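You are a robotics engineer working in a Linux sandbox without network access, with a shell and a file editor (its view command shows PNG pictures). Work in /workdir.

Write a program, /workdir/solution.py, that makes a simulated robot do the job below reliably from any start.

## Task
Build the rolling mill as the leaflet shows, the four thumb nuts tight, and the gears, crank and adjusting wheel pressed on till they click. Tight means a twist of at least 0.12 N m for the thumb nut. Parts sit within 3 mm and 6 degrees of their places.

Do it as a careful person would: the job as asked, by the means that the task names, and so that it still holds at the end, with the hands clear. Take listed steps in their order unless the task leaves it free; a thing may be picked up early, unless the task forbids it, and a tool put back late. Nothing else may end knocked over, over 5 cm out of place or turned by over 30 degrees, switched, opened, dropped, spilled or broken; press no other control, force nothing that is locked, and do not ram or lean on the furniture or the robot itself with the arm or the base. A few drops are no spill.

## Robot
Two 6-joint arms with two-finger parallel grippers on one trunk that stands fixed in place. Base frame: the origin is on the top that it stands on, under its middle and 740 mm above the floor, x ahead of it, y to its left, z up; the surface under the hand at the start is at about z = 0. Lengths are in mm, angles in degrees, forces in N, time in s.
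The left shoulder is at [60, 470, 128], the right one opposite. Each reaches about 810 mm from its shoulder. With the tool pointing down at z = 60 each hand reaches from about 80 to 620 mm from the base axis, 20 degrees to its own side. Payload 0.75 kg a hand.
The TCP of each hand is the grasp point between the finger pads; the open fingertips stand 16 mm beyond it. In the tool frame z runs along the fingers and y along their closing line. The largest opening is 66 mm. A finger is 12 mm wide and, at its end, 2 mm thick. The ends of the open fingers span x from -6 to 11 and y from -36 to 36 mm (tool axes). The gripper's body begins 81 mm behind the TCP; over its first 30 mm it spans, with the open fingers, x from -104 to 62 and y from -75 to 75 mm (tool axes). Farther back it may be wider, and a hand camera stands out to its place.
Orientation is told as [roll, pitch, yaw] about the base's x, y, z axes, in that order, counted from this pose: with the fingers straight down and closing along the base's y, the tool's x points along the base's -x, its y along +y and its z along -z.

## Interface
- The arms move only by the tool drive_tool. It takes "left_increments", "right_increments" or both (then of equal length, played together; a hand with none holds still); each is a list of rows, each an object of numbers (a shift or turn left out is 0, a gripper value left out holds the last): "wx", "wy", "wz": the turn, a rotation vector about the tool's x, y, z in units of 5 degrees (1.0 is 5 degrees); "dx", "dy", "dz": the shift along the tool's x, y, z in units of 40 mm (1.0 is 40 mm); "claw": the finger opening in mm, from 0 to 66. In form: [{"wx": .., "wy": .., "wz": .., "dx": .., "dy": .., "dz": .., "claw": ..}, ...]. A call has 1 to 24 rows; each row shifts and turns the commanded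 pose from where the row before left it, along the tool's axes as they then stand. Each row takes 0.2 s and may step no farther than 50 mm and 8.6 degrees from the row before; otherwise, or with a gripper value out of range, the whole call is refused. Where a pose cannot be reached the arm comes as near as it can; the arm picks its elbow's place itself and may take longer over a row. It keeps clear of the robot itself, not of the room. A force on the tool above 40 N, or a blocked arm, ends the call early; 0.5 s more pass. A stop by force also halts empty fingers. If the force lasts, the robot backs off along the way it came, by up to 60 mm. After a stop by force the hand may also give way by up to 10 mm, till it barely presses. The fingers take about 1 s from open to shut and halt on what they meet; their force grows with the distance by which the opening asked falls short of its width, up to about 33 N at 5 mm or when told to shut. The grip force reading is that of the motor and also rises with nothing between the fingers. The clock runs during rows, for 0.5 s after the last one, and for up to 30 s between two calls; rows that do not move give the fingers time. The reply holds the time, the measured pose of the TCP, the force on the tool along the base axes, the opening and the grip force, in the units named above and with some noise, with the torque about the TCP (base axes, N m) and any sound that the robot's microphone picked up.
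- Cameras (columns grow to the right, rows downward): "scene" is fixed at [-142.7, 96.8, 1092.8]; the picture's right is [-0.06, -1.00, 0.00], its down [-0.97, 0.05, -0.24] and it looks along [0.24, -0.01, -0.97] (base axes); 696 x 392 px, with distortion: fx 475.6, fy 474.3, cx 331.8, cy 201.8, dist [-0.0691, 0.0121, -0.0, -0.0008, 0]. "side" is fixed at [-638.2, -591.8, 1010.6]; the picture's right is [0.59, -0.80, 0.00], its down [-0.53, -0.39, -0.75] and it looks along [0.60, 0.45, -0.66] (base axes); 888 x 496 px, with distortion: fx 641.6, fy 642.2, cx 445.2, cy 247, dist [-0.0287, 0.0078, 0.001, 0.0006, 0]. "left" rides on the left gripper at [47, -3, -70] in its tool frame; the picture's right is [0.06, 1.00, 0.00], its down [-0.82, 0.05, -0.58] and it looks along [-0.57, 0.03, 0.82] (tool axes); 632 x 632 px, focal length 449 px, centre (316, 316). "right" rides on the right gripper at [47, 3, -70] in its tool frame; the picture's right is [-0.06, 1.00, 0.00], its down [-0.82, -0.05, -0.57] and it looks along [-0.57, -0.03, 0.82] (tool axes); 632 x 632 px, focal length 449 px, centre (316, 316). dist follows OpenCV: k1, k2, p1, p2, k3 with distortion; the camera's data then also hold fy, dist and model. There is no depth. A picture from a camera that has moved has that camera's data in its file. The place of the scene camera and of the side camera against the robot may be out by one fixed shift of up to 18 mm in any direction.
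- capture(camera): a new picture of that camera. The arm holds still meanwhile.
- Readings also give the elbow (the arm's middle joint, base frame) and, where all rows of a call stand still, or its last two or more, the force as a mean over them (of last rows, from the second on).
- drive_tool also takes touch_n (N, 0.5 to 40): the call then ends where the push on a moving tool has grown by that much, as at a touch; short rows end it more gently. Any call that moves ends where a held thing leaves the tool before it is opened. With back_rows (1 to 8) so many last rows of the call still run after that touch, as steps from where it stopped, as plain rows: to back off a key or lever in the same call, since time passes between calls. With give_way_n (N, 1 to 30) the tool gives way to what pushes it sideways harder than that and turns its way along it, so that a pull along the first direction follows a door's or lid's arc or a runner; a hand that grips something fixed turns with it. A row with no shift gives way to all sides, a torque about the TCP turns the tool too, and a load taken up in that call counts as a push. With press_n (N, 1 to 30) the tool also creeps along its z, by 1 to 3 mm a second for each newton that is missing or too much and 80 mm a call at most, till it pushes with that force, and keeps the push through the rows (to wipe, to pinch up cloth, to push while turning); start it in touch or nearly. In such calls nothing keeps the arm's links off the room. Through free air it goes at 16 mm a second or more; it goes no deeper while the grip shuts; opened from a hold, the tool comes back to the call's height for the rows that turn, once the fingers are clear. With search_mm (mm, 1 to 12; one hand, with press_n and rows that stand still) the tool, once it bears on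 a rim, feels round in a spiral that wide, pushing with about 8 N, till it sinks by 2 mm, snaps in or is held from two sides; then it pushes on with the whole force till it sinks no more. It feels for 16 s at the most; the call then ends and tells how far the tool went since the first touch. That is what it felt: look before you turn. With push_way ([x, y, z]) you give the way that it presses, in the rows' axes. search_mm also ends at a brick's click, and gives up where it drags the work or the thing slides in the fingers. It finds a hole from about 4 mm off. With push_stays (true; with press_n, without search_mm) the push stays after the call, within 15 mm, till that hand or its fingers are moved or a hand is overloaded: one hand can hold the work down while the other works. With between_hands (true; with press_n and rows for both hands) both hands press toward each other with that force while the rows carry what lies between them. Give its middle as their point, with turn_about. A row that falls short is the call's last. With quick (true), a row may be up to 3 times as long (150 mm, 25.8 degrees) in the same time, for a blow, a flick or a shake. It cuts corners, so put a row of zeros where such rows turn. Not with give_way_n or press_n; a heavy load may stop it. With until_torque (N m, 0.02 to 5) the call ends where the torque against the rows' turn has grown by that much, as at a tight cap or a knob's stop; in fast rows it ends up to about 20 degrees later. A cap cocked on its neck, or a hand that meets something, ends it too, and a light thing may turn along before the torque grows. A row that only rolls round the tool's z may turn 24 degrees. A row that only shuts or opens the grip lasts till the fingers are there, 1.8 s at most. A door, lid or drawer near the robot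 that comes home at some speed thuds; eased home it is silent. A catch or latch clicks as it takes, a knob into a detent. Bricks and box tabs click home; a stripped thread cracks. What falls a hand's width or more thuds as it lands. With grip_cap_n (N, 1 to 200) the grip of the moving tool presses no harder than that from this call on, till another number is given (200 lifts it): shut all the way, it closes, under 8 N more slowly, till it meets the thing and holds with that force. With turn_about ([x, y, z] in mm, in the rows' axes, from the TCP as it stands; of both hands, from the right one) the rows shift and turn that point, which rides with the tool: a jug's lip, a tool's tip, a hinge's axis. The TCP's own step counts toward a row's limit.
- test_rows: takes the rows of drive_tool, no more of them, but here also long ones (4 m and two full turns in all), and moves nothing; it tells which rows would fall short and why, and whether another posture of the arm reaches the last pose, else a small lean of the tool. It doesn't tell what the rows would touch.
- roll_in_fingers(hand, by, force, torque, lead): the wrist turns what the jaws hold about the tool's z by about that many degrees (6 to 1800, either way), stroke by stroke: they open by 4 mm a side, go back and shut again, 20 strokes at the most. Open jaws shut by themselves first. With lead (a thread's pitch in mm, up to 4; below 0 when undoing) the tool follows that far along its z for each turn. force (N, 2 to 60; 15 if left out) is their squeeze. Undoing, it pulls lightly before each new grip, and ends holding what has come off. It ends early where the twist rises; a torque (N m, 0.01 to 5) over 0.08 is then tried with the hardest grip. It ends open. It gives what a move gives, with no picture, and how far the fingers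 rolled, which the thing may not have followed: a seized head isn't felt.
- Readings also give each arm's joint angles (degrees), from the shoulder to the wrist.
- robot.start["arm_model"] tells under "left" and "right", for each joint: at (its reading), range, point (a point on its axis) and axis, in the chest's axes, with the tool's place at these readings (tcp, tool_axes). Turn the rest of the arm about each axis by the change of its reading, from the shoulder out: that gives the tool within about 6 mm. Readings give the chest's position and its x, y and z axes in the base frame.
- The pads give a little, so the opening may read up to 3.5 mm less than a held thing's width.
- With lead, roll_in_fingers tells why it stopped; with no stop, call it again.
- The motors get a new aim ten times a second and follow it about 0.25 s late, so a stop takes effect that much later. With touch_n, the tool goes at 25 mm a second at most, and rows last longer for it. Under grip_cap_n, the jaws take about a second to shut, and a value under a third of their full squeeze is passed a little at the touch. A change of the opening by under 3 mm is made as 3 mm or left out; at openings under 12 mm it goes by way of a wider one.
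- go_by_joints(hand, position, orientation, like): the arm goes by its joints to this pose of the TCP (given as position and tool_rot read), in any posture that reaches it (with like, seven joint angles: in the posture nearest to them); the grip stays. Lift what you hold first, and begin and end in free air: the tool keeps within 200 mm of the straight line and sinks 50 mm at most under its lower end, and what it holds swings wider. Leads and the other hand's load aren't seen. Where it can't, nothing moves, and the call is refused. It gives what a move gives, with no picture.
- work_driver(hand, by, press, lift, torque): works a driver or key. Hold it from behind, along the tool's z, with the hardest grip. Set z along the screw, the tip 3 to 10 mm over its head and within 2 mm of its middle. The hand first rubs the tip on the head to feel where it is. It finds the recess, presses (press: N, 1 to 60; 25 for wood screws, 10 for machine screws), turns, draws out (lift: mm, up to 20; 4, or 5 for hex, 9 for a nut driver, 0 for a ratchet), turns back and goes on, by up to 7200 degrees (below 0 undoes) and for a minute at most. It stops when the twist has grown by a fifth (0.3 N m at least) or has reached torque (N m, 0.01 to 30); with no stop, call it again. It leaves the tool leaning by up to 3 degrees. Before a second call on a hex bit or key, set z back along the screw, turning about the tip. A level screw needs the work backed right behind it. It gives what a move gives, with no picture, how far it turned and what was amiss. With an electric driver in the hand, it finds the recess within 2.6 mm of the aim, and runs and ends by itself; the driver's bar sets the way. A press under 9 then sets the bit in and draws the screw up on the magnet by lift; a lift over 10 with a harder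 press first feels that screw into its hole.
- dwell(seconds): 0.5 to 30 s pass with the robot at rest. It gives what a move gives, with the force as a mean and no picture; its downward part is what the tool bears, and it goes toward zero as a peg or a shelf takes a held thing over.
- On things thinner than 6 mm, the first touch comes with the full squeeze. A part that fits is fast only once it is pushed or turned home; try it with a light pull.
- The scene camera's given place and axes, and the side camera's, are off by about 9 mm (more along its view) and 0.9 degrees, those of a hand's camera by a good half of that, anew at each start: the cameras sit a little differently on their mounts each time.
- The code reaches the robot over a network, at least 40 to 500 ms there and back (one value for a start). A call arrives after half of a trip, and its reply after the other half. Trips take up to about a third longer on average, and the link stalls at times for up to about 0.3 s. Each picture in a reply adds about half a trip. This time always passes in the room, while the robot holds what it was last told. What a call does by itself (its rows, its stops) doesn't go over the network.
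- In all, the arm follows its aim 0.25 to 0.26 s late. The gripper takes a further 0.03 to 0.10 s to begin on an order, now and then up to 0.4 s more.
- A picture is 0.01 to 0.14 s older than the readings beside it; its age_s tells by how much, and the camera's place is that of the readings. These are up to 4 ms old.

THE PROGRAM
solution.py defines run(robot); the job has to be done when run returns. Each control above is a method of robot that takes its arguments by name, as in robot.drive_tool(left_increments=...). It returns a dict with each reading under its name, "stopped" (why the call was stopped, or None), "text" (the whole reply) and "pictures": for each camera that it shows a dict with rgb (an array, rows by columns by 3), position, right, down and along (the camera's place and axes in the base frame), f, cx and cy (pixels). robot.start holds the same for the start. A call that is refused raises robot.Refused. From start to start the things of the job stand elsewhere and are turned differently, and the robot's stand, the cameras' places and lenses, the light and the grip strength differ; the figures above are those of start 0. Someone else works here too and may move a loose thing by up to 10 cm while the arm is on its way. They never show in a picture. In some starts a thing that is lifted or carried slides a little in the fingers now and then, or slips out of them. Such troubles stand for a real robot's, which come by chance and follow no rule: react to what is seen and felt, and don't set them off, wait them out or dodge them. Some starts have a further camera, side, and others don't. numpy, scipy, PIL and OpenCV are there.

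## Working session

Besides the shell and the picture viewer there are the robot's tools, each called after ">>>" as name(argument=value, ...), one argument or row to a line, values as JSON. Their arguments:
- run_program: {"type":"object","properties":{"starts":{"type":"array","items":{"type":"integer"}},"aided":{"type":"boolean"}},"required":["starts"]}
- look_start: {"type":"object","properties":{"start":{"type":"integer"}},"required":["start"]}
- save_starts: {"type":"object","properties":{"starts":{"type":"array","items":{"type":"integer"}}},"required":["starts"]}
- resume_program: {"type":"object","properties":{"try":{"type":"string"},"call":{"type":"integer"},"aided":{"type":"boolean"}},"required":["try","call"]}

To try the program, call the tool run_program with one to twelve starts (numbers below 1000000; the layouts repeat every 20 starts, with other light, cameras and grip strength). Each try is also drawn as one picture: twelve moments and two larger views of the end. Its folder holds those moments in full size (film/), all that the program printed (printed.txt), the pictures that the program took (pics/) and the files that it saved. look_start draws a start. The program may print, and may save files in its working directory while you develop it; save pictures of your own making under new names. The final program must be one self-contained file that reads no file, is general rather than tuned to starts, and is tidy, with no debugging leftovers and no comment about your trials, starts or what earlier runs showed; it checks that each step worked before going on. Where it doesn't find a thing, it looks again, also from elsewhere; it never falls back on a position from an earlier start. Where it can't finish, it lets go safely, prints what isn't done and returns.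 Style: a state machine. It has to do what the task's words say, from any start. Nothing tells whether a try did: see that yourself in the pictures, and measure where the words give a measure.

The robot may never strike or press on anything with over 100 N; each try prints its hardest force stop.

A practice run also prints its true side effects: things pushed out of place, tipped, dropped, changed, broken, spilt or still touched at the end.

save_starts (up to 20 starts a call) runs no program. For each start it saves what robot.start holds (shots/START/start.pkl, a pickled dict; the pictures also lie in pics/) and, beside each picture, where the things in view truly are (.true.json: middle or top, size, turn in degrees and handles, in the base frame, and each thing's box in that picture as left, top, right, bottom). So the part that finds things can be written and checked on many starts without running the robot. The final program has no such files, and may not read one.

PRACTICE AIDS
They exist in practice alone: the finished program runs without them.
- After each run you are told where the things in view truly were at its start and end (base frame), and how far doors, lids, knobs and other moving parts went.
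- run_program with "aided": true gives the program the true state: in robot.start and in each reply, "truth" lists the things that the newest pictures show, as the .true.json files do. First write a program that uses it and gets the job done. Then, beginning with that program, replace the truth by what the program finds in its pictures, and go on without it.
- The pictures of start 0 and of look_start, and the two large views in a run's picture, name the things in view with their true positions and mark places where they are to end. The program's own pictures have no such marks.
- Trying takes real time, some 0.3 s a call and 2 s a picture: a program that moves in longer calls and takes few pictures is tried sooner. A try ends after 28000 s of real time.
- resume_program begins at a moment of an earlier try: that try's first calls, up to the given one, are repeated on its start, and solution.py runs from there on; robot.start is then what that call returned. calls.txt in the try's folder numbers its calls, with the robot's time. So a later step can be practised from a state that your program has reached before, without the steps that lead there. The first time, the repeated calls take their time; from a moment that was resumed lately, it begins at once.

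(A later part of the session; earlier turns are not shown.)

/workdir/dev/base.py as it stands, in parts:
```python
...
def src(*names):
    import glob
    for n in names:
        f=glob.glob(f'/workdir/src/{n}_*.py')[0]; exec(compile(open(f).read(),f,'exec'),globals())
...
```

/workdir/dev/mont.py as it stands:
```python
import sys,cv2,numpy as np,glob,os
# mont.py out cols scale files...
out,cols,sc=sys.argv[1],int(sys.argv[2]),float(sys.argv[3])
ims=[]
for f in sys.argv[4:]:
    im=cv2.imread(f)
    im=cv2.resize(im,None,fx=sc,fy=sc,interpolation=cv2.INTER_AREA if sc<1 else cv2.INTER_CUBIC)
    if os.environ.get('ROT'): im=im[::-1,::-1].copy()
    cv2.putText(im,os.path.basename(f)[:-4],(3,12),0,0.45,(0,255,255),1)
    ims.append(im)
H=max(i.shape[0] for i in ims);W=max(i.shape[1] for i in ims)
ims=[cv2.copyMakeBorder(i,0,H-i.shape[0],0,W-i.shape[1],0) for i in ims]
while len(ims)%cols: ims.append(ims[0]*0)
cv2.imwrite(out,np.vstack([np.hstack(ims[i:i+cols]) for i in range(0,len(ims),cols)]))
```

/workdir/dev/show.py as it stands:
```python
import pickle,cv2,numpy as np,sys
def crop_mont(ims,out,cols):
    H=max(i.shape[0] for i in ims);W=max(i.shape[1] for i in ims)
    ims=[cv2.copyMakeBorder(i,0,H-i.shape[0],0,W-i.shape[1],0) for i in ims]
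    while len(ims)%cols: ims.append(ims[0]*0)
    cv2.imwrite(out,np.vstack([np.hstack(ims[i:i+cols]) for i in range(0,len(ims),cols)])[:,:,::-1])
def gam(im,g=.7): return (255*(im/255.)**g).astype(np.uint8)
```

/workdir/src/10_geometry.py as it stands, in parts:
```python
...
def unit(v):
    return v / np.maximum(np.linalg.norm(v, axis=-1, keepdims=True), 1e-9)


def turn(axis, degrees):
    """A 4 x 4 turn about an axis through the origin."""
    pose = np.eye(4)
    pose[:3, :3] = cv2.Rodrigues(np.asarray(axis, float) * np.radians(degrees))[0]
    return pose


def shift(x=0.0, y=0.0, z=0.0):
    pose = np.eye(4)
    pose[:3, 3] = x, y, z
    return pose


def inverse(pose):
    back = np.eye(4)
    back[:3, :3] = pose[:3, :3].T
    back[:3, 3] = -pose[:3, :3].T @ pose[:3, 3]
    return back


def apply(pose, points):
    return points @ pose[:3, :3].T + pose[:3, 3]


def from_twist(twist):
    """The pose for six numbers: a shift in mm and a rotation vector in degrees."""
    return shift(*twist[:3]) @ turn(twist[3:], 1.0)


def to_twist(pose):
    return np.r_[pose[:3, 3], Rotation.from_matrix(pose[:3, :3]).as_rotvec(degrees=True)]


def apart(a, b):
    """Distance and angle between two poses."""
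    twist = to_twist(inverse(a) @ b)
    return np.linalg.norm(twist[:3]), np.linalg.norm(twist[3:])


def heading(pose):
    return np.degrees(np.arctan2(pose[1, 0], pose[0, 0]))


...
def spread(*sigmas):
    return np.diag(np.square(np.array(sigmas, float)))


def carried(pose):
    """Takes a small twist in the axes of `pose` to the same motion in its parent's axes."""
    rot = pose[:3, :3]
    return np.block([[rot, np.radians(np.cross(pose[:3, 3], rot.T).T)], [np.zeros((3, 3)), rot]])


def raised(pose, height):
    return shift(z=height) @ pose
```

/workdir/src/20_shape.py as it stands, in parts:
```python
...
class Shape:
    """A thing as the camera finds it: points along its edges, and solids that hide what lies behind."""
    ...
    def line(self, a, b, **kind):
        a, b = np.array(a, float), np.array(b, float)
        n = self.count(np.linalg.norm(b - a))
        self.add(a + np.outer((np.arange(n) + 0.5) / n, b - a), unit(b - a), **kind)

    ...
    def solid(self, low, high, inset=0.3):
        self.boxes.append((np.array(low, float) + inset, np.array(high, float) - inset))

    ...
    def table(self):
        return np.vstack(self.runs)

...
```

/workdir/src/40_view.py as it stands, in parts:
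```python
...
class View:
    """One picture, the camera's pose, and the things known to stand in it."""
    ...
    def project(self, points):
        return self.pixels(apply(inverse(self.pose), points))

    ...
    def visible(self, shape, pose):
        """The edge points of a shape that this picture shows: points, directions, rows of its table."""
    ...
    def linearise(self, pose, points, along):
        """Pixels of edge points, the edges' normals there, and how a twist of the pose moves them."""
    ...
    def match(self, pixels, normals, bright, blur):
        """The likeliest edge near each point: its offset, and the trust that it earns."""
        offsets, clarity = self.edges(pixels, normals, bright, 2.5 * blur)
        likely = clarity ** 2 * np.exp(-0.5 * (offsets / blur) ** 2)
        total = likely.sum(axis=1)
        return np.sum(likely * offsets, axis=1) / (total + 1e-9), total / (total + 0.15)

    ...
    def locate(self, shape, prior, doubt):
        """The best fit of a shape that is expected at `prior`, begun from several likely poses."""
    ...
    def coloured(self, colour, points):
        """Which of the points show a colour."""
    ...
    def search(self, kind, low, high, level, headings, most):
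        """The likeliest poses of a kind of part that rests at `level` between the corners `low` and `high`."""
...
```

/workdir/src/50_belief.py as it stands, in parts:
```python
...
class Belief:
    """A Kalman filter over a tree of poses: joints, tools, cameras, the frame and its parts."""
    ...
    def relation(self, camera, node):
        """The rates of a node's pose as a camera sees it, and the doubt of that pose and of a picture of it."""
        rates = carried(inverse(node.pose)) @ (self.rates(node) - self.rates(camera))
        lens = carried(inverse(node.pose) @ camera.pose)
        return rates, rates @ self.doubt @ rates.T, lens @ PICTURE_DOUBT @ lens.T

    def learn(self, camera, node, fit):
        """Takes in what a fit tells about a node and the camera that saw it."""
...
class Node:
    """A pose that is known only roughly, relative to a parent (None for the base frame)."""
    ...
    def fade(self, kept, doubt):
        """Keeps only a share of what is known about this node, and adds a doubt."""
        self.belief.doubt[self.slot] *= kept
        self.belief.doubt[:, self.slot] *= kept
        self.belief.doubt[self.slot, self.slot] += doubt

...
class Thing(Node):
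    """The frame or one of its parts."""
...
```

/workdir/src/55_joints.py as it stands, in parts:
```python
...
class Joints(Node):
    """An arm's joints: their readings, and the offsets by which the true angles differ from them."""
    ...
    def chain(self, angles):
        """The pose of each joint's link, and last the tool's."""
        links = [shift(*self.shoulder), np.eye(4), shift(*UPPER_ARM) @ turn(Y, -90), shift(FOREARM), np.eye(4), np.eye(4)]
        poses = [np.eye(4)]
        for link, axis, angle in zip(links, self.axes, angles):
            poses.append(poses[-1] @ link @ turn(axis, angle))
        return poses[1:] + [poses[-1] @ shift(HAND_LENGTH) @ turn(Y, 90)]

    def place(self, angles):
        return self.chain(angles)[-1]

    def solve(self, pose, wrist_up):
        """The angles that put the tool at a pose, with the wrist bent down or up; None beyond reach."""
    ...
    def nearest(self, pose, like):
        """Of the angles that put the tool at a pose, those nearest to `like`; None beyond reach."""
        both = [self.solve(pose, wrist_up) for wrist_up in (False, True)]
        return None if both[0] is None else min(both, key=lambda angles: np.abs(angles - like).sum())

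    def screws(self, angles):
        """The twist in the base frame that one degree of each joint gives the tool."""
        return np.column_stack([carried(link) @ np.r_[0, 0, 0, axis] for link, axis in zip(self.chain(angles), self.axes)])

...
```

```bash
cd /workdir; cat > src/60_hand.py <<'E'
# ---------------------------------------------------------------- one arm with its gripper and camera

LENS = shift(47, 0, -70) @ turn(Y, -35.1) @ turn(Z, 90)
LENS_SKEW = 3.43
MOUNT_DOUBT = spread(3.5, 3.5, 3.5, 0.5, 0.5, 0.5)
SLACK_DOUBT = spread(0.5, 0.5, 0.5, 0.12, 0.12, 0.12)
FINGERTIP = 17.0
# A finger's corners: far side at the root, both ends of the tip, and the outer edge that faces the camera.
FINGER = np.array([(-23.6, 6.2, -44), (-1.1, -0.1, 17.6), (7.6, -0.1, 17.6), (8.7, 1.9, 17.6), (15, 15.8, -14)])
BODY = np.array([(x, y, -98, 20) for x in (-18, 8) for y in range(-58, 59, 29)]
                + [(0, 0, -135, 40), (0, 0, -170, 38), (0, 0, -205, 45), (-55, 0, -118, 26), (-88, 0, -118, 30),
                   (49, 0, -72, 14)])
DEADBAND = np.array([0.025, 0.025, 0.035, 0.06, 0.06, 0.12])


class Setback(Exception):
    """A step did not go as planned."""


def finger_corners(width):
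    return [(FINGER + [0, width / 2, 0]) * [1, side, 1] for side in (-1, 1)]


class Hand:
    """Moves an arm so that its true pose, not just its command, gets where it is wanted."""

    def __init__(self, robot, side, belief):
        self.robot, self.side = robot, side
        sign = 1 if side == "right" else -1
        self.joints = Joints(belief, sign)
        self.tool = Node(belief, self.joints, np.eye(4), SLACK_DOUBT)
        self.camera = Node(belief, self.tool, turn(Z, sign * LENS_SKEW) @ LENS, MOUNT_DOUBT)
        self.held = None
        self.heard = ""
        self.note(robot.start)
        self.last_look = self.joints.read
        # A joint comes to rest short of its command by `lead`, and by `play` more in the `sense` it last turned.
        self.lead, self.sense = np.zeros(6), np.zeros(6)
        self.play = np.array([0.28, 0.5, 0.4, 0.15, 0.18, 0.3])
        self.wanted, self.aim = self.joints.read, self.joints.place(self.joints.read)

    def note(self, reply):
        """Takes in the readings of a reply."""
        angles = np.delete(reply[self.side + "_joint angles"], 2)
        pose = shift(*reply[self.side + "_position"])
        pose[:3, :3] = Rotation.from_euler("xyz", reply[self.side + "_tool_rot"], degrees=True).as_matrix()
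        self.joints.read = self.refined(angles, pose @ DOWNWARD)
        self.width = reply[self.side + "_grip_width"]
        self.heard += reply["text"]
        return reply

    def refined(self, angles, pose):
        """Joint readings, made as fine as the reading of the tool's pose."""
        now = self.joints.place(angles)
        scale = np.array([1, 1, 1, 2, 2, 2])
        rates = scale[:, None] * (carried(inverse(now)) @ self.joints.screws(angles))
        return angles + np.linalg.solve(rates.T @ rates + 0.02 * np.eye(6), rates.T @ (scale * to_twist(inverse(now) @ pose)))

    def posture(self, pose, like=None):
        """The readings at which the tool truly has a pose; None where it can't get there."""
        target = pose @ inverse(self.tool.local)
        angles = self.joints.solve(target, False)
        if angles is None:
            return None
        if like is not None:
            angles = self.joints.nearest(target, like)
        elif abs(angles[3]) > 90:
            angles = self.joints.solve(target, True)
        angles = angles - self.joints.local
        free = np.all((angles > JOINT_RANGE[0] + 3) & (angles < JOINT_RANGE[1] - 3)) and angles[2] > 22
        return angles if free else None

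    def pose_at(self, posture):
        return self.joints.place(posture + self.joints.local) @ self.tool.local

    def hull(self, width=None):
        """Balls (middle and radius, in the tool's axes) that cover the hand and what it holds."""
        points = []
        for corners in finger_corners(self.width if width is None else width):
            points += [np.linspace(corners[a], corners[b], 6) for a, b in ((1, 0), (3, 4))]
        if self.held is not None:
            edges = self.held.kind.shape.table[:, :3]
            points.append(apply(self.held.local, edges[::len(edges) // 40]))
        points = np.vstack(points)
        return np.vstack([BODY, np.column_stack([points, np.ones(len(points))])])

    def resume(self, pose):
        """Sends the arm to a pose by an order that is not relative, so that its command is known again."""
        angles = self.posture(pose, self.joints.read)
        if angles is None:
            angles = self.joints.read
        self.aim = self.joints.place(angles)
        orientation = Rotation.from_matrix((self.aim @ DOWNWARD)[:3, :3]).as_euler("xyz", degrees=True)
        self.sense, self.wanted, self.lead = np.sign(angles - self.joints.read), angles, np.zeros(6)
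        self.note(self.robot.go_by_joints(hand=self.side, position=self.aim[:3, 3].tolist(),
                                          orientation=orientation.tolist(), like=np.insert(angles, 2, 0).tolist()))
        self.lead = angles - self.joints.read - self.play * self.sense
        self.wanted = self.joints.read

    def drive(self, rows, **options):
        for first in range(0, len(rows), 24):
            reply = self.note(self.robot.drive_tool(**{self.side + "_increments": rows[first:first + 24]}, **options))
            if reply["stopped"] or "out of reach" in reply["text"]:
                self.aim, self.wanted = self.joints.place(self.joints.read), self.joints.read
                raise Setback(f"the {self.side} arm was stopped: {reply['stopped'] or 'out of reach'}")

    def steer(self, postures, rest=0, claw=None):
        """Plays a path of wanted readings, with each joint's command ahead by its lead and play."""
        rows = []
        for posture in postures:
            step = posture - self.wanted
            moving = np.abs(step) > DEADBAND
            self.sense = np.where(moving, np.sign(step), self.sense)
            self.wanted = np.where(moving, posture, self.wanted)
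            rows += self.rows_to(self.joints.place(self.wanted + self.lead + self.play * self.sense))
        if claw is not None:
            rows[0]["claw"] = claw
        self.drive(rows + [{}] * rest)

    def rows_to(self, aim):
        gap, angle = apart(self.aim, aim)
        count = int(max(gap / 49, angle / 8.4)) + 1
        rows = []
        for pose in [between(self.aim, aim, (k + 1) / count) for k in range(count)]:
            twist = to_twist(inverse(self.aim) @ pose) / [40, 40, 40, 5, 5, 5]
            rows.append(dict(zip(("dx", "dy", "dz", "wx", "wy", "wz"), twist.tolist())))
            self.aim = pose
        return rows

    def catch_up(self, reversed_joints=False):
        """After a move through free air: learns by how much the joints trail their command."""
        error = self.wanted - self.joints.read
        play = np.clip(self.play + 0.4 * error * self.sense * reversed_joints, 0.03, 1.2)
        self.lead = np.clip(self.lead + error - (play - self.play) * self.sense, -6, 6)
        self.play, self.wanted = play, self.joints.read

    def straight(self, goal, step):
        """The postures along the straight way to a pose."""
        start = self.pose_at(self.wanted)
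        gap, angle = apart(start, goal)
        count = int(max(gap / step, angle / 6)) + 1
        postures = [self.wanted]
        for k in range(count):
            postures.append(self.posture(between(start, goal, (k + 1) / count), postures[-1]))
            if postures[-1] is None:
                raise Setback(f"a pose is out of the {self.side} arm's reach")
        return postures[1:]

    def glide(self, goal, step=15, claw=None):
        """Goes straight to a pose through free air."""
        self.steer(self.straight(goal, step), rest=1, claw=claw)
        self.catch_up()

    def settle(self, goal, within=0.4, tries=10):
        """Corrects in small moves till the tool is at a pose; tells how far off it stays."""
        for _ in range(tries):
            gap, angle = apart(self.tool.pose, goal)
            if gap < within and angle < within:
                break
            sense = self.sense
            self.steer(self.straight(goal, 8), rest=1)
            self.catch_up((sense * self.sense < 0) & (gap < 6))
        return apart(self.tool.pose, goal)[0]

    def grip(self, width):
        self.drive([{"claw": float(width)}, {}])

    def snap(self):
        """A picture of this hand's camera, and the joint readings that go with it."""
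        picture = self.robot.capture(camera=self.side)["pictures"][self.side]
        pose = shift(*picture["position"])
        pose[:3, :3] = Rotation.from_matrix(np.column_stack([picture[way] for way in ("right", "down", "along")])).as_matrix()
        self.joints.read = self.refined(self.joints.read, pose @ inverse(turn(Z, self.joints.sign * LENS_SKEW) @ LENS))
        return picture, self.joints.read

    def view(self, picture, read):
        """A picture as a view from where the camera is believed to have been, with the fingers masked."""
        kept = np.exp(-np.abs(read - self.last_look).sum() / 80)
        self.joints.read = self.last_look = read
        self.tool.local = from_twist(kept * to_twist(self.tool.local))
        self.tool.fade(kept, (1 - kept ** 2) * SLACK_DOUBT)
        view = View(picture, self.camera.pose)
        for corners, side in zip(finger_corners(self.width), (-1, 1)):
            outline = view.project(apply(self.tool.pose, np.vstack([corners, corners[-1] + [0, side * 80, 0]])))
            below = [[outline[-1, 0], 1500], outline[0] + 3 * (outline[0] - outline[1])]
            polygon = np.vstack([outline, below]).astype(np.int32)
            cv2.fillPoly(view.blind, [polygon], 1)
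            cv2.polylines(view.blind, [polygon], True, 1, 9)
        return view

    def find_mount(self, picture):
        """Learns from the outline of the open fingers how the camera sits on the gripper."""
        fingers = Shape(2.0)
        for corners in finger_corners(self.width):
            for a, b in ((0, 1), (1, 2), (3, 4)):
                fingers.line(corners[a], corners[b])
        view = View(picture, self.camera.pose)
        _, known, noise = self.tool.belief.relation(self.camera, self.tool)
        fit = view.locate(fingers, self.tool.pose, known + noise)
        if fit.score > 0.6:
            self.tool.belief.learn(self.camera, self.tool, fit)
        return fit.score > 0.6


E
python3 - <<'E'
s=open('/workdir/src/10_geometry.py').read()
s=s.replace('''def heading(pose):''','''def between(a, b, share):
    return a @ from_twist(share * to_twist(inverse(a) @ b))


def heading(pose):''')
open('/workdir/src/10_geometry.py','w').write(s)
E
cat > src/70_bench.py <<'E'
# ---------------------------------------------------------------- the bench: looking and getting about

RESTING_DOUBT = spread(4, 4, 0.4, 0.15, 0.15, 6)
MARGIN = 14.0
ELBOW_ROOM = 552.0
STOCK = {"left": {BEARING: 2, SPACER: 2, PRESSURE: 2, YOKE: 1},
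         "right": {CRANK: 1, NUT: 4, WHEEL: 1, GEAR: 2, GROOVED: 1, PLAIN: 1}}


def fixtures():
    """The robot's mast and arm bases, and the room that is left to the leaflet behind the work."""
    mast, bases, leaflet = Shape(), Shape(), Shape()
    mast.rods += [(2, np.array([15.0, 0, 0]), 110, 50), (2, np.array([0.0, 0, 110]), 600, 40)]
    for y in (-470, 470):
        bases.rods += [(2, np.array([60.0, y, 0]), 25, 100), (2, np.array([60.0, y, 25]), 140, 60)]
    for z in range(0, 250, 50):
        leaflet.solid((325 + 0.4 * z, -190, z), (480, 300, z + 50))
    return mast, bases, leaflet


def viewpoint(target, distance, bearing, tilt=0.0):
    """The tool's pose from which the camera sees `target` just beyond the fingertips, looking toward `bearing`."""
    sight = apply(LENS, distance * unit(np.array([0, -0.2, 1])))
    return shift(*target) @ turn(Z, bearing) @ turn(Y, -tilt) @ DOWNWARD @ shift(*-sight)


class Bench:
    """The things on the bench, and the two hands that look at them and move among them."""

    def __init__(self, robot):
        self.belief = Belief()
        self.hands = {side: Hand(robot, side, self.belief) for side in ("left", "right")}
        self.fixtures = fixtures()
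        self.frame = None
        self.things = []

    def view(self, hand, shot=None):
        return hand.view(*(shot or hand.snap()))

    def stage(self, view, hand, but=None):
        """Tells a view where its camera is now believed to be, and what stands in the way."""
        view.pose = hand.camera.pose
        view.standing = [(thing.kind.shape, thing.pose) for thing in self.things if thing is not but]

    def sight(self, view, hand, thing, least=0.5):
        """Finds a thing near where it is expected and learns from it; None if the view doesn't show that place."""
        self.stage(view, hand, thing)
        _, known, noise = self.belief.relation(hand.camera, thing)
        fit = view.locate(thing.kind.shape, thing.pose, known + noise + spread(0.3, 0.3, 0.3, 0.1, 0.1, 0.1))
        if fit.seen < 100:
            return None
        if fit.score > least:
            self.belief.learn(hand.camera, thing, fit)
        return fit.score > least

    def discover(self, view, hand, kind, low, high, headings, count=1, level=TRAY_FLOOR, doubt=RESTING_DOUBT):
        """Fits for up to `count` parts of a kind that are not yet among the known things."""
        self.stage(view, hand)
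        fits = []
        for pose in view.search(kind, low, high, level, headings, 3 + 3 * count):
            lens = carried(inverse(pose))
            rates = lens @ self.belief.rates(hand.camera)
            fit = view.fit(kind.shape, pose, doubt + rates @ self.belief.doubt @ rates.T, blurs=(6, 5, 4, 3, 2, 1.5, 1, 1, 0.8))
            spots = apply(fit.pose, np.array(kind.spots))
            if fit.score > 0.52 and fit.seen > 120 and view.coloured(kind.colour, spots).mean() > 0.7:
                fits.append(fit)
        taken = [thing.pose for thing in self.things]
        found = []
        for fit in sorted(fits, key=lambda fit: -fit.score):
            if len(found) < count and all(apart(fit.pose, pose)[0] > 19 for pose in taken):
                found.append(fit)
                taken.append(fit.pose)
        return found

    def admit(self, hand, kind, fit, level=TRAY_FLOOR, doubt=RESTING_DOUBT):
        """Makes a fit a known thing."""
        pose = shift(*fit.pose[:2, 3], level + kind.rest) @ turn(Z, heading(fit.pose))
        thing = Thing(self.belief, kind, pose, doubt + spread(30, 30, 0, 0, 0, 0))
        self.things.append(thing)
        self.belief.learn(hand.camera, thing, fit)
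        return thing

    def loose(self, kind):
        return [thing for thing in self.things if thing.kind is kind and thing.parent is None]

    def clearances(self, hand, postures, hull, but=None):
        """For each posture, how far a hull stays from each obstacle."""
        chains = [hand.joints.chain(posture + hand.joints.local) for posture in postures]
        points, radii = np.array([apply(chain[-1], hull[:, :3]) for chain in chains]), hull[:, 3]
        columns = [ELBOW_ROOM - np.abs([chain[2][1, 3] for chain in chains]), np.min(points[..., 2] - radii, axis=1) - TRAY_FLOOR]
        obstacles = [(shape, np.eye(4)) for shape in self.fixtures]
        obstacles += [(thing.kind.shape, thing.pose) for thing in self.things if thing not in (hand.held, but)]
        for shape, pose in obstacles:
            columns.append(np.min(shape.distance(apply(inverse(pose), points)) - radii, axis=1))
        return np.column_stack(columns)

    def crowding(self, hand, pose, hull=None, but=None):
        """How badly a pose falls short of keeping clear of everything; infinite if it can't be reached."""
        posture = hand.posture(pose)
        if posture is None:
            return np.inf
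        gaps = self.clearances(hand, [posture], hand.hull() if hull is None else hull, but)
        return np.sum(np.maximum(MARGIN - gaps, 0) ** 2)

    def route(self, hand, goal):
        """Postures from here to a pose, along the lowest of several arches that keeps clear."""
        first, last, hull = hand.wanted, hand.posture(goal), hand.hull()
        if last is None:
            raise Setback(f"a pose is out of the {hand.side} arm's reach")
        needed = np.minimum(self.clearances(hand, [first, last], hull).min(axis=0) - 1, MARGIN)

        def stops(shares):
            yield 0, []
            for height, share in itertools.product((35, 80, 140), shares):
                posture = first + share * (last - first)
                posture = hand.posture(raised(hand.pose_at(posture), height), posture)
                if posture is not None:
                    yield height + 40, [posture]

        best = np.inf, None
        for (_, early), (_, late) in sorted(itertools.product(stops((0.15, 0, 0.35)), stops((0.85, 1, 0.6))),
                                            key=lambda pair: pair[0][0] + pair[1][0]):
            corners, path = [first] + early + late + [last], []
            for a, b in zip(corners, corners[1:]):
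                gap, angle = apart(hand.pose_at(a), hand.pose_at(b))
                path += list(np.linspace(a, b, int(max(gap / 24, angle / 7, np.abs(b - a).max() / 7)) + 2)[1:])
            shortfall = np.maximum(needed - self.clearances(hand, path, hull).min(axis=0), 0).sum()
            if shortfall < best[0]:
                best = shortfall, path
            if shortfall == 0:
                break
        return best[1]

    def travel(self, hand, goal, claw=None):
        hand.steer(self.route(hand, goal), rest=2, claw=claw)
        hand.catch_up()

    def bearing(self, hand, target):
        return np.degrees(np.arctan2(*(target - hand.joints.shoulder)[1::-1]))

    def park(self, hand):
        self.travel(hand, shift(310, -400 * hand.joints.sign, 230) @ DOWNWARD)

    def look_from(self, hand, target, distance, bearing, tilt=0.0):
        """A picture of a place from a given side; None where the hand can't go."""
        pose = viewpoint(target, distance, bearing, tilt)
        if self.crowding(hand, pose) > 0:
            return None
        self.travel(hand, pose)
        return hand.snap()

    def find_frame(self, view, hand):
        """Finds the frame in a view of an arm whose errors are still unknown."""
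        self.stage(view, hand, self.frame)
        fits = []
        for pose in view.search(PLINTH, (40, -130), (330, 170), 0, range(-180, 0, 6), 6):
            rates = carried(inverse(pose)) @ self.belief.rates(hand.camera)
            doubt = RESTING_DOUBT + rates @ self.belief.doubt @ rates.T
            rough = view.fit(PLINTH.shape, pose, doubt, blurs=(10, 8, 6, 5, 4, 3, 2, 2))
            fits.append(view.fit(FRAME.shape, pose, doubt, rough.pose, blurs=(6, 5, 4, 3, 2, 1.5, 1, 1, 0.8)))
        best = max(fits, key=lambda fit: fit.score, default=None)
        if best is None or best.score < 0.5 or best.seen < 600:
            return False
        if self.frame is None:
            self.frame = self.admit(hand, FRAME, best, level=0, doubt=spread(0, 0, 0.3, 0.1, 0.1, 20))
        else:
            self.belief.learn(hand.camera, self.frame, best)
        return True

    def calibrate(self, hand):
        """Looks at the frame from several sides, which tells its place and the arm's errors."""
        target, shots, mounted, found = np.array([165.0, 25, 50]), [], False, False
        for distance, swing, tilt in ((310, 0, 0), (280, 0, 25), (250, -35, -10), (250, 35, -10), (230, -75, 0),
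                                      (230, 75, 0), (200, 0, 12)):
            shot = self.look_from(hand, target, distance, self.bearing(hand, target) + swing, tilt)
            if shot is None:
                continue
            mounted = mounted or hand.find_mount(shot[0])
            view = self.view(hand, shot)
            if (found and self.sight(view, hand, self.frame)) or self.find_frame(view, hand):
                found, target = True, apply(self.frame.pose, 65 * Z)
                shots.append(shot)
        if len(shots) < 3:
            raise Setback(f"the {hand.side} camera does not find the frame")

    def take_stock(self, hand):
        """Looks over a hand's tray till its parts are all found."""
        side = -hand.joints.sign
        low, high = np.sort([(-30, 110 * side), (340, 380 * side)], axis=0)
        for x, bearing in ((190, 0), (100, 0), (200, -35 * side), (90, -60 * side)):
            shot = self.look_from(hand, np.array([x, 235 * side, 15]), 270, bearing, -22)
            if shot is None:
                continue
            view = self.view(hand, shot)
            for thing in self.things:
                self.sight(view, hand, thing)
            for kind, count in STOCK[hand.side].items():
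                missing = count - len(self.loose(kind))
                for fit in self.discover(view, hand, kind, low, high, usual_headings(kind), missing) if missing else ():
                    self.admit(hand, kind, fit)


def usual_headings(kind):
    return range(-114, -65, 6) if kind.period >= 180 else range(0, int(kind.period) + 1, 6)


E
cat > dev/build.py <<'E'
"""build.py [dev files...]: src/* (+ dev hooks) -> solution.py"""
import glob,sys
s=''.join(open(f).read().rstrip()+'\n\n\n' for f in sorted(glob.glob('/workdir/src/*.py')))
for f in sys.argv[1:]: s+=open('/workdir/dev/'+f).read()+'\n\n'
open('/workdir/solution.py','w').write(s.rstrip()+'\n')
print(len(s.splitlines()),'lines')
E
cat > dev/hooks.py <<'E'
# ======== dev hooks
import time, pickle, traceback, os
np.set_printoptions(precision=2,suppress=True,linewidth=200)
LOG=open('log.txt','w'); T0=time.time(); DBG=dict(n=0,view=None,truth=None,calls=0,items=[],shots=[])
def log(*a):
    print('[%4d %4.0f]'%(DBG['calls'],time.time()-T0),*a,file=LOG,flush=True)
class Spy:
    def __init__(s,r): s._r=r; s.start=r.start; s.Refused=r.Refused; DBG['truth']=r.start.get('truth')
    def __getattr__(s,n):
        f=getattr(s._r,n)
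        def g(**k):
            DBG['calls']+=1
            r=f(**k)
            if r.get('truth'): DBG['truth']=r['truth']
            extra=[l for l in r['text'].splitlines() if not l.startswith(('t:','left_','right_','chest','left joints','right joints','truth'))]
            if extra and n!='capture': log('  <%s>'%n,' | '.join(extra)[:400])
            DBG['last']=r
            return r
        return g
def flush_view():
    v=DBG['view']
    if v is None: return
    im=cv2.resize((255*(v.rgb/255.)**.7).astype(np.uint8),None,fx=1.5,fy=1.5,interpolation=cv2.INTER_CUBIC)
    for c in cv2.findContours(v.blind,cv2.RETR_LIST,cv2.CHAIN_APPROX_SIMPLE)[0]: cv2.polylines(im,[(c*1.5).astype(np.int32)],True,(0,80,255),1)
    for px,t in DBG['items']:
        for u,k in zip(px,t):
            q=(u+.5)*1.5-.5; cv2.circle(im,(int(q[0]*8),int(q[1]*8)),5,(0,255,0) if k>.5 else (255,0,255),-1,cv2.LINE_8,3)
    cv2.imwrite('v%04d.jpg'%v.call,im[::-1,::-1,::-1],[1,88]); DBG['items']=[]; DBG['view']=None
def mark(v,shape,pose):
    P,A,rows=v.visible(shape,pose)
    if len(P):
        px,n,_,_=v.linearise(pose,P,A); DBG['items'].append((px,v.match(px,n,shape.table[rows,13],.8)[1]))
def wrap(cls,name):
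    def deco(fn):
        old=getattr(cls,name); setattr(cls,name,lambda *a,**k: fn(old,*a,**k)); return fn
    return deco
@wrap(Hand,'view')
def _(old,self,*a):
    flush_view(); v=old(self,*a); v.call=DBG['calls']; DBG['view']=v; return v
@wrap(View,'locate')
def _(old,self,shape,prior,doubt):
    f=old(self,shape,prior,doubt); DBG['fit']=f; DBG['prior']=prior
    if self is DBG['view'] and f.seen>=100: mark(self,shape,f.pose)
    return f
@wrap(Bench,'sight')
def _(old,self,view,hand,thing,*a,**k):
    r=old(self,view,hand,thing,*a,**k); f=DBG['fit']
    if r is not None: log('   sight',hand.side[0],thing.kind.name,r,'%.2f %4.0f'%(f.score,f.seen),to_twist(inverse(DBG['prior'])@f.pose))
    return r
@wrap(Bench,'admit')
def _(old,self,hand,kind,fit,*a,**k):
    mark(DBG['view'],kind.shape,fit.pose); t=old(self,hand,kind,fit,*a,**k)
    log('   admit',kind.name,'%.2f %4.0f'%(fit.score,fit.seen),t.pose[:3,3],'%.1f'%heading(t.pose)); return t
@wrap(Hand,'settle')
def _(old,self,goal,*a,**k):
    c=DBG['calls']; g0=to_twist(inverse(goal)@self.tool.pose); r=old(self,goal,*a,**k)
    log('   settle',self.side[0],g0,'->',to_twist(inverse(goal)@self.tool.pose),DBG['calls']-c,'calls; play',self.play,'lead',self.lead); return r
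@wrap(Bench,'travel')
def _(old,self,hand,goal,*a,**k):
    r=old(self,hand,goal,*a,**k); log('   travel',hand.side[0],goal[:3,3],'off',to_twist(inverse(goal)@hand.tool.pose),'q',hand.joints.read.round(0)); return r
def dev_run(robot,main):
    try: main(Spy(robot))
    except Exception:
        log(traceback.format_exc()); print(traceback.format_exc()[-900:])
    finally: flush_view(); print('real %.0f s, %d calls'%(time.time()-T0,DBG['calls']))
E
cat > dev/x_survey.py <<'E'
def main(robot):
    b=Bench(robot); L,R=b.hands['left'],b.hands['right']
    for h in (L,R):
        h.resume(raised(h.tool.pose,20)); log(h.side,'lead',h.lead)
    b.park(L)
    for h in (R,L):
        b.calibrate(h); log(h.side,h.joints.local,to_twist(inverse(turn(Z,h.joints.sign*LENS_SKEW)@LENS)@h.camera.local))
        b.take_stock(h); log(h.side,h.joints.local,to_twist(inverse(turn(Z,h.joints.sign*LENS_SKEW)@LENS)@h.camera.local))
        b.park(h)
    for t in b.things: log(t.kind.name,t.pose[:3,3],'%.1f'%heading(t.pose))
    print(len(b.things),'things')
def run(robot): dev_run(robot,main)
E
python3 dev/build.py hooks.py x_survey.py; cat > /tmp/g.py <<'E'
exec(open('/workdir/dev/base.py').read()); src('10','20','30','40','50','55','60','70')
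print(LENS)
s=pickle.load(open('/workdir/shots/1/start.pkl','rb'))
class R: start=s
b=Bench(R); L,Rh=b.hands['left'],b.hands['right']
print(L.joints.read,s['left_joint angles'],L.tool.pose)
print(L.find_mount(s['pictures']['left']),L.camera.local)
t=time.time();p=b.route(L,shift(310,400,230)@DOWNWARD);print(time.time()-t,len(p),[L.pose_at(q)[:3,3].round() for q in p])
for h in (L,Rh):
  for fr in ([165,25,50],[129,60,65],[203,0,65]):
    target=np.array(fr,float)
    print(h.side,[round(b.crowding(h,viewpoint(target,d,b.bearing(h,target)+sw,t)),0) for d,sw,t in ((310, 0, 0), (280, 0, 25), (250, -35, -10), (250, 35, -10), (230, -75, 0),(230, 75, 0), (200, 0, 12))])
  side=-h.joints.sign
  for x, bearing in ((190, 0), (100, 0), (200, -35 * side), (90, -60 * side)):
    P=viewpoint(np.array([x, 235 * side, 15]), 270, bearing, -22); q=h.posture(P); print(P[:3,3],q,b.clearances(h,[q],h.hull()) if q is not None else '')
E
python3 /tmp/g.py
```

```text
1191 lines
[[  0.    -0.82  -0.58  47.  ]
 [  1.     0.     0.     0.  ]
 [  0.    -0.58   0.82 -70.  ]
 [  0.     0.     0.     1.  ]]
[ 63.78  40.92  27.67   0.1  112.8   63.41] [63.8, 40.9, 0.0, 27.8, 0.1, 112.7, 63.4] [[ -1.     0.01  -0.01 287.7 ]
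 [  0.01   1.     0.02   7.  ]
 [  0.01   0.02  -1.   225.6 ]
 [  0.     0.     0.     1.  ]]
True [[  0.08  -0.81  -0.58  43.99]
 [  1.     0.06   0.05  -3.61]
 [ -0.    -0.58   0.81 -65.07]
 [  0.     0.     0.     1.  ]]
0.016287565231323242 17 [array([306.,  27., 234.]), array([322.,  48., 241.]), array([336.,  71., 248.]), array([348.,  95., 253.]), array([358., 120., 258.]), array([365., 145., 262.]), array([371., 170., 264.]), array([373., 196., 266.]), array([374., 222., 266.]), array([373., 247., 266.]), array([369., 272., 264.]), array([364., 296., 261.]), array([356., 319., 257.]), array([347., 341., 252.]), array([336., 362., 246.]), array([324., 382., 239.]), array([310., 400., 230.])]
left [np.float64(0.0), np.float64(0.0), np.float64(0.0), np.float64(0.0), np.float64(0.0), np.float64(0.0), np.float64(0.0)]
left [np.float64(0.0), np.float64(1318.0), np.float64(0.0), np.float64(0.0), np.float64(0.0), np.float64(13.0), np.float64(0.0)]
left [np.float64(0.0), np.float64(0.0), np.float64(0.0), np.float64(0.0), np.float64(0.0), np.float64(0.0), np.float64(0.0)]
[198.92 235.   202.36] [ 47.71  -7.26 106.01  16.19  96.21  47.35] [[ 97.64 178.63 225.18 174.85  55.68]]
[108.92 235.   202.36] [ 62.23 -17.06 115.64  19.37  91.96  61.1 ] [[ 54.52 178.63 164.57 140.89 140.09]]
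[207.31 229.88 202.36] [ 53.61  -0.97  98.91   7.05 102.92  18.92] [[125.84 178.63 198.13 196.19  69.31]]
[ 94.46 227.27 202.36] [ 76.85  -7.61 106.38   6.38 102.3   17.05] [[100.8  178.63 107.76 161.   210.84]]
right [np.float64(0.0), np.float64(0.0), np.float64(0.0), np.float64(0.0), np.float64(0.0), np.float64(0.0), np.float64(0.0)]
right [np.float64(122.0), np.float64(0.0), inf, inf, np.float64(81.0), np.float64(0.0), np.float64(127.0)]
right [np.float64(0.0), np.float64(0.0), np.float64(0.0), np.float64(0.0), np.float64(0.0), np.float64(0.0), np.float64(0.0)]
[ 198.92 -235.    202.36] [ 47.71  -7.26 106.01  16.19  96.21  47.35] [[ 97.64 178.63 225.18 174.85  66.92]]
[ 108.92 -235.    202.36] [ 62.23 -17.06 115.64  19.37  91.96  61.1 ] [[ 54.52 178.63 164.57 140.89 146.02]]
[ 207.31 -229.88  202.36] [ 53.61  -0.97  98.91   7.05 102.92  18.92] [[125.84 178.63 198.13 196.19  69.31]]
[  94.46 -227.27  202.36] [ 76.85  -7.61 106.38   6.38 102.3   17.05] [[100.8  178.63 107.76 161.   211.28]]
```

```bash
cd /workdir; wc -l src/* dev/hooks.py
```

```text
   17 src/00_head.py
   74 src/10_geometry.py
  117 src/20_shape.py
  157 src/30_parts.py
  187 src/40_view.py
   80 src/50_belief.py
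   68 src/55_joints.py
  204 src/60_hand.py
  206 src/70_bench.py
   65 dev/hooks.py
 1175 total
```

>>> run_program(
  starts=[0,1],
)

```text
start 0: the program ran to its end; ended at 97 s after 37 calls; force stops 0; side effects: none; picture: runs/008_start0/film.png
truly, at the start (base frame, mm): mill frame middle [129.0, 60.0, 73.0], turned -80.0 degrees; bottom bearing middle [68.0, 297.0, 16.0], turned -90.0 degrees; bottom bearing middle [153.0, 297.0, 16.0], turned -90.0 degrees; spacer bearing middle [68.0, 245.0, 23.0], turned -90.0 degrees; spacer bearing middle [153.0, 245.0, 23.0], turned -90.0 degrees; pressure block middle [67.0, 193.0, 17.0], turned -90.0 degrees; pressure block middle [152.0, 193.0, 17.0], turned -90.0 degrees; plain roller middle [210.0, -248.0, 22.0], turned -5.0 degrees; grooved roller middle [276.0, -246.0, 22.0], turned -5.0 degrees; yoke middle [234.0, 244.0, 22.0], turned -90.0 degrees; thumb nut middle [36.0, -149.0, 13.0], turned -95.0 degrees; thumb nut middle [31.0, -201.0, 13.0], turned -95.0 degrees; thumb nut middle [26.0, -252.0, 13.0], turned -95.0 degrees; thumb nut middle [21.0, -304.0, 13.0], turned -95.0 degrees; gear middle [151.0, -163.0, 13.0], turned -95.0 degrees; gear middle [145.0, -229.0, 13.0], turned -95.0 degrees
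truly, at the end (base frame, mm): mill frame middle [129.0, 60.0, 73.0], turned -80.0 degrees; bottom bearing middle [68.0, 297.0, 16.0], turned -90.0 degrees; bottom bearing middle [153.0, 297.0, 16.0], turned -90.0 degrees; spacer bearing middle [68.0, 245.0, 23.0], turned -90.0 degrees; spacer bearing middle [153.0, 245.0, 23.0], turned -90.0 degrees; pressure block middle [67.0, 193.0, 17.0], turned -90.0 degrees; pressure block middle [152.0, 193.0, 17.0], turned -90.0 degrees; plain roller middle [210.0, -248.0, 22.0], turned -5.0 degrees; grooved roller middle [276.0, -246.0, 22.0], turned -5.0 degrees; yoke middle [234.0, 244.0, 22.0], turned -90.0 degrees; thumb nut middle [36.0, -149.0, 13.0], turned -95.0 degrees; thumb nut middle [31.0, -201.0, 13.0], turned -95.0 degrees; thumb nut middle [26.0, -252.0, 13.0], turned -95.0 degrees; thumb nut middle [21.0, -304.0, 13.0], turned -95.0 degrees; gear middle [151.0, -163.0, 13.0], turned -95.0 degrees; gear middle [145.0, -229.0, 13.0], turned -95.0 degrees
14 things
real 121 s, 37 calls

start 1: the program ran to its end; ended at 145 s after 49 calls; force stops 0; side effects: none; picture: runs/008_start1/film.png
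truly, at the start (base frame, mm): mill frame middle [203.0, 16.0, 73.0], turned -117.0 degrees; bottom bearing middle [55.0, 284.0, 16.0], turned -82.0 degrees; bottom bearing middle [139.0, 296.0, 16.0], turned -82.0 degrees; spacer bearing middle [62.0, 232.0, 23.0], turned -82.0 degrees; spacer bearing middle [146.0, 244.0, 23.0], turned -82.0 degrees; pressure block middle [70.0, 181.0, 17.0], turned -82.0 degrees; pressure block middle [154.0, 193.0, 17.0], turned -82.0 degrees; plain roller middle [213.0, -228.0, 22.0], turned 1.0 degrees; grooved roller middle [278.0, -218.0, 22.0], turned 1.0 degrees; yoke middle [227.0, 256.0, 22.0], turned -82.0 degrees; thumb nut middle [29.0, -148.0, 13.0], turned -89.0 degrees; thumb nut middle [30.0, -200.0, 13.0], turned -89.0 degrees; thumb nut middle [31.0, -252.0, 13.0], turned -89.0 degrees; thumb nut middle [32.0, -304.0, 13.0], turned -89.0 degrees; gear middle [145.0, -150.0, 13.0], turned -89.0 degrees; gear middle [146.0, -216.0, 13.0], turned -89.0 degrees
truly, at the end (base frame, mm): mill frame middle [203.0, 16.0, 73.0], turned -117.0 degrees; bottom bearing middle [55.0, 284.0, 16.0], turned -82.0 degrees; bottom bearing middle [139.0, 296.0, 16.0], turned -82.0 degrees; spacer bearing middle [62.0, 232.0, 23.0], turned -82.0 degrees; spacer bearing middle [146.0, 244.0, 23.0], turned -82.0 degrees; pressure block middle [70.0, 181.0, 17.0], turned -82.0 degrees; pressure block middle [154.0, 193.0, 17.0], turned -82.0 degrees; plain roller middle [213.0, -228.0, 22.0], turned 1.0 degrees; grooved roller middle [278.0, -218.0, 22.0], turned 1.0 degrees; yoke middle [227.0, 256.0, 22.0], turned -82.0 degrees; thumb nut middle [29.0, -148.0, 13.0], turned -89.0 degrees; thumb nut middle [30.0, -200.0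, 13.0], turned -89.0 degrees; thumb nut middle [31.0, -252.0, 13.0], turned -89.0 degrees; thumb nut middle [32.0, -304.0, 13.0], turned -89.0 degrees; gear middle [145.0, -150.0, 13.0], turned -89.0 degrees; gear middle [146.0, -216.0, 13.0], turned -89.0 degrees
15 things
real 193 s, 49 calls
```

```bash
cd /workdir; cut -c1-230 runs/008_start0/log.txt; ls runs/008_start0
```

```text
[   1    1] left lead [-0.31 -0.71 -0.74  0.15  0.07  0.27]
[   2    2] right lead [ 0.09 -0.72 -0.69  0.11 -0.12  0.4 ]
[   3    4]    travel l [310. 400. 230.] off [-2.2  2.4 -3.2  0.1 -0.5 -0.4] q [ 15. -19. 109.  -0.  90.  15.]
[   4    7]    travel r [148.8  -51.35 263.66] off [-2.34  2.24  0.86 -0.    0.    0.22] q [ 78.  15.  63.   0. 102.   1.]
[   5   13]    admit frame 0.77 2286 [129.82  56.16  -0.  ] -82.0
[   6   17]    travel r [111.61 -81.11 205.89] off [ 0.96 -0.04 -1.66 -0.07 -0.12  0.  ] q [ 82.  -9. 108.   1.  55.  -0.]
[   7   19]    sight r frame True 0.74 2947 [-0.2  -3.04 -0.54 -1.02  0.34  0.19]
[   8   22]    travel r [175.95  37.59 205.42] off [ 1.22  0.68  3.4  -0.25 -0.11  0.24] q [ 77.  37.  39.   2. 103. -77.]
[   9   24]    sight r frame True 0.74 2910 [-0.89  0.73  1.22  0.05  0.14  0.03]
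[   9   24] right [-0.77  0.31 -0.33 -1.48  1.5  -2.2 ] [ 3.88 -2.5   9.18 -0.59 -0.1  -0.17]
[  11   31]    travel r [ 198.92 -235.    202.36] off [-1.11  1.14 -5.44 -0.17 -0.82 -0.4 ] q [ 49.  -8. 105.  17.  95.  49.]
[  12   34]    admit adjusting wheel 0.80  926 [ 132.73 -304.32    6.07] 11.5
[  12   35]    admit gear 0.70  571 [ 144.73 -233.55    6.05] 0.0
[  12   35]    admit gear 0.69  580 [ 152.22 -168.16    6.09] 0.1
[  12   38]    admit grooved roller 0.66  742 [ 276.05 -246.21   21.79] -96.3
[  12   40]    admit plain roller 0.65  706 [ 211.28 -238.63   21.74] -96.2
[  13   46]    travel r [ 108.92 -235.    202.36] off [ 1.21  0.74 -1.97 -0.06 -0.16 -0.19] q [ 63. -17. 115.  21.  91.  63.]
[  14   48]    sight r adjusting wheel True 0.73  806 [ 0.29  0.16  0.52 -0.05 -0.04  0.04]
[  14   48]    sight r gear True 0.75  507 [ 0.21  0.08 -0.74  0.02  0.08 -0.06]
[  14   48]    sight r gear True 0.76  513 [ 0.03  0.2  -0.32 -0.08  0.11 -0.02]
[  14   48]    sight r grooved roller True 0.66  714 [-0.15  0.09  0.46  0.06 -0.01  0.  ]
[  14   48]    sight r plain roller True 0.70  657 [-0.03  0.28  0.14  0.02  0.01 -0.06]
[  14   49]    admit thumb nut 0.80  365 [  20.49 -305.18    6.16] -0.2
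[  14   49]    admit thumb nut 0.77  365 [  37.75 -150.64    6.13] -0.1
[  14   49]    admit thumb nut 0.70  358 [  26.23 -253.62    6.13] -0.1
[  15   51]    travel r [ 207.31 -229.88  202.36] off [-0.63 -0.54  2.6  -0.04  0.79  0.37] q [ 54.  -1.  99.   9. 102.  21.]
[  16   52]    sight r adjusting wheel True 0.80  784 [ 0.17 -0.67  0.1  -0.06  0.01  0.02]
[  16   52]    sight r gear True 0.68  581 [ 0.02 -0.23  0.26 -0.02 -0.01  0.  ]
[  16   52]    sight r gear True 0.69  365 [-0.04 -0.28 -0.06 -0.07  0.01  0.01]
[  16   52]    sight r grooved roller True 0.67  762 [ 0.06 -0.2  -0.11 -0.02  0.02  0.  ]
[  16   52]    sight r plain roller True 0.62  745 [-0.01 -0.03 -0.34  0.   -0.06 -0.09]
[  16   52]    sight r thumb nut True 0.76  235 [ 0.37 -0.22 -0.09  0.   -0.07  0.02]
[  17   55]    travel r [  94.46 -227.27  202.36] off [ 0.41 -0.17 -1.06 -0.07 -0.72 -0.4 ] q [ 78.  -8. 107.   8. 101.  19.]
[  18   56]    sight r frame True 0.77 1209 [ 0.19 -0.7   0.06  0.1   0.25  0.02]
[  18   57]    sight r adjusting wheel True 0.57  901 [ 0.54 -0.    0.27 -0.05 -0.03 -0.01]
[  18   57]    sight r gear True 0.69  517 [ 0.25  0.18 -0.57 -0.01  0.06 -0.05]
[  18   57]    sight r gear True 0.75  484 [ 0.16  0.45 -0.44 -0.03  0.07 -0.09]
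[  18   57]    sight r plain roller True 0.67  425 [-0.02  0.36  0.41  0.05  0.04 -0.08]
[  18   57]    sight r thumb nut True 0.77  371 [-0.17 -0.09  0.46 -0.07  0.03 -0.  ]
[  18   57]    sight r thumb nut True 0.80  203 [ 0.1   0.29  0.1   0.04 -0.   -0.05]
[  18   57]    sight r thumb nut True 0.69  349 [ 0.18 -0.22  0.35 -0.01  0.03  0.01]
[  18   57] right [ 0.25  0.36 -0.35 -1.52  1.32 -2.06] [ 3.88 -2.52  9.17 -0.63 -0.03 -0.15]
[  19   60]    travel r [ 310. -400.  230.] off [ 0.33 -0.61  1.9  -0.19  0.35  0.04] q [ 15. -19. 110.   2.  88.  17.]
[  20   63]    travel l [147.08 100.96 263.66] off [ 0.42  0.12  3.66 -0.1   0.7  -0.12] q [77.  5. 78. -0. 98.  0.]
[  22   71]    travel l [135.74  81.66 230.64] off [-1.28 -2.21 -1.57  0.06 -0.23  0.2 ] q [ 82.  13.  73.  -8. 103. -34.]
[  23   73]    sight l frame True 0.77 2322 [ 0.76  1.42  1.03  0.13 -0.24  0.01]
[  24   75]    travel l [110.21  76.42 230.65] off [-1.42 -0.99  3.28  0.23 -0.09 -0.31] q [ 80.  13.  74.   4. 102.  38.]
[  25   76]    sight l frame True 0.73 2484 [-0.99 -0.65  0.07  0.07  0.16 -0.09]
[  26   79]    travel l [171.58  77.1  205.4 ] off [ 0.84  1.34 -1.67 -0.01  0.17  0.08] q [ 74.  10.  82.  -2.  89. -79.]
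[  27   81]    sight l frame True 0.77 2694 [ 1.17  0.44  0.09 -0.04 -0.22  0.03]
[  27   81] left [-0.3   0.   -0.58  2.14 -0.69 -2.61] [-6.41  2.9   5.64 -0.59 -0.48 -0.41]
[  29   85]    travel l [198.92 235.   202.36] off [ 3.01  0.87  0.5   0.06 -0.11  0.28] q [ 48.  -8. 107.  14.  97.  50.]
[  30   86]    sight l frame True 0.71  866 [ 0.37 -1.97  0.37  0.01 -0.61 -0.02]
[  30   90]    admit spacer bearing 0.59  525 [154.45 292.82   5.4 ] -91.2
[  30   90]    admit spacer bearing 0.57  485 [162.43 242.67   6.01] -90.7
[  30   93]    admit pressure block 0.56  417 [151.25 190.05   6.19] -91.4
[  30   93]    admit pressure block 0.54  295 [154.73 313.3    6.07] -91.0
[  30   94]    admit yoke 0.81 1024 [232.96 241.7    6.59] -91.0
[  31   99]    travel l [108.92 235.   202.36] off [ 0.21 -0.98 -1.92  0.3  -0.21 -0.32] q [ 62. -17. 116.  17.  92.  63.]
[  32  101]    sight l frame True 0.81  510 [-0.13 -0.56 -0.36 -0.11 -0.16 -0.05]
[  32  101]    sight l spacer bearing True 0.53  485 [-0.16 -2.31 -2.13 -0.04 -0.17  0.22]
[  32  101]    sight l spacer bearing True 0.55  462 [-0.6   0.09  0.43 -0.11  0.48 -0.02]
[  32  101]    sight l pressure block True 0.76  369 [-0.32  1.27  0.58  0.08 -0.06 -0.04]
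[  32  101]    sight l pressure block False 0.50  208 [-0.16  1.32  0.15  0.03  0.02 -0.05]
[  32  101]    sight l yoke True 0.78  968 [ 0.43  1.03  1.32  0.12  0.1  -0.17]
[  33  108]    travel l [207.31 229.88 202.36] off [ 0.35  1.09  3.23 -0.19  0.9   0.05] q [ 53.  -1. 100.   5. 103.  21.]
[  34  109]    sight l frame True 0.83  157 [ 0.85  0.98 -0.22  0.09 -0.12  0.09]
[  34  109]    sight l spacer bearing True 0.58  576 [-0.77  1.84 -2.33  0.45 -0.15 -0.17]
[  34  109]    sight l spacer bearing True 0.56  517 [ 0.02  0.27  0.41  0.01 -0.02 -0.02]
[  34  109]    sight l pressure block True 0.63  394 [-0.28 -0.83  0.67 -0.16 -0.03  0.01]
[  34  110]    sight l pressure block True 0.52  321 [-0.31 -2.24  0.58 -0.02  0.1   0.14]
[  34  110]    sight l yoke True 0.79 1069 [-0.18 -0.47  0.45  0.01  0.07  0.08]
[  35  114]    travel l [ 94.46 227.27 202.36] off [ 0.22 -0.51 -3.09  0.17 -0.83  0.27] q [ 77.  -8. 107.   4. 102.  19.]
[  36  115]    sight l frame True 0.79 2373 [-0.76  0.59 -0.22  0.13  0.29 -0.08]
[  36  115]    sight l spacer bearing True 0.56  486 [-0.63 -2.43 -1.63 -0.12 -0.11  0.15]
[  36  116]    sight l spacer bearing True 0.60  489 [-0.09 -1.5   0.12 -0.09 -0.13 -0.14]
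[  36  116]    sight l pressure block True 0.79  366 [-0.71  1.52  0.66  0.11  0.1   0.07]
[  36  116]    sight l pressure block False 0.48  330 [-0.06  0.84  0.45 -0.01  0.06 -0.08]
[  36  116]    sight l yoke True 0.78  487 [ 0.23  1.22  0.74  0.12 -0.13 -0.06]
[  36  117] left [-0.08  0.07 -0.76  2.2  -0.4  -2.08] [-6.45  2.96  5.56 -0.59 -0.47 -0.41]
[  37  121]    travel l [310. 400. 230.] off [ 0.61  2.13  2.23 -0.24  0.32 -0.15] q [ 15. -19. 110.  -2.  90.  18.]
[  37  121] frame [127.8   58.42   0.2 ] -80.1
[  37  121] adjusting wheel [ 130.84 -302.05    6.13] 12.4
[  37  121] gear [ 141.83 -230.96    5.72] 0.0
[  37  121] gear [ 148.2  -165.23    5.82] 0.1
[  37  121] grooved roller [ 273.28 -241.74   22.05] -95.5
[  37  121] plain roller [ 208.52 -235.3    21.7 ] -95.6
[  37  121] thumb nut [  18.24 -305.02    6.25] -0.2
[  37  121] thumb nut [  33.45 -150.08    6.16] -0.1
[  37  121] thumb nut [  23.15 -253.23    6.25] -0.1
[  37  121] spacer bearing [153.83 293.8    3.2 ] -91.1
[  37  121] spacer bearing [161.32 243.82   5.78] -90.7
[  37  121] pressure block [152.13 191.2    6.81] -91.3
[  37  121] pressure block [153.01 314.06   6.18] -90.9
[  37  121] yoke [234.03 242.4    7.42] -91.0
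calls.txt
film
film.png
log.txt
pics
printed.txt
solution.py
v0005.jpg
v0007.jpg
v0009.jpg
v0012.jpg
v0014.jpg
v0016.jpg
v0018.jpg
v0021.jpg
v0023.jpg
v0025.jpg
v0027.jpg
v0030.jpg
v0032.jpg
v0034.jpg
v0036.jpg
```

```bash
cd /workdir/runs/008_start0; python3 ../../dev/mont.py ../../pics/a.png 2 0.9 v0014.jpg v0032.jpg v0021.jpg v0036.jpg
```

```text
(no output)
```

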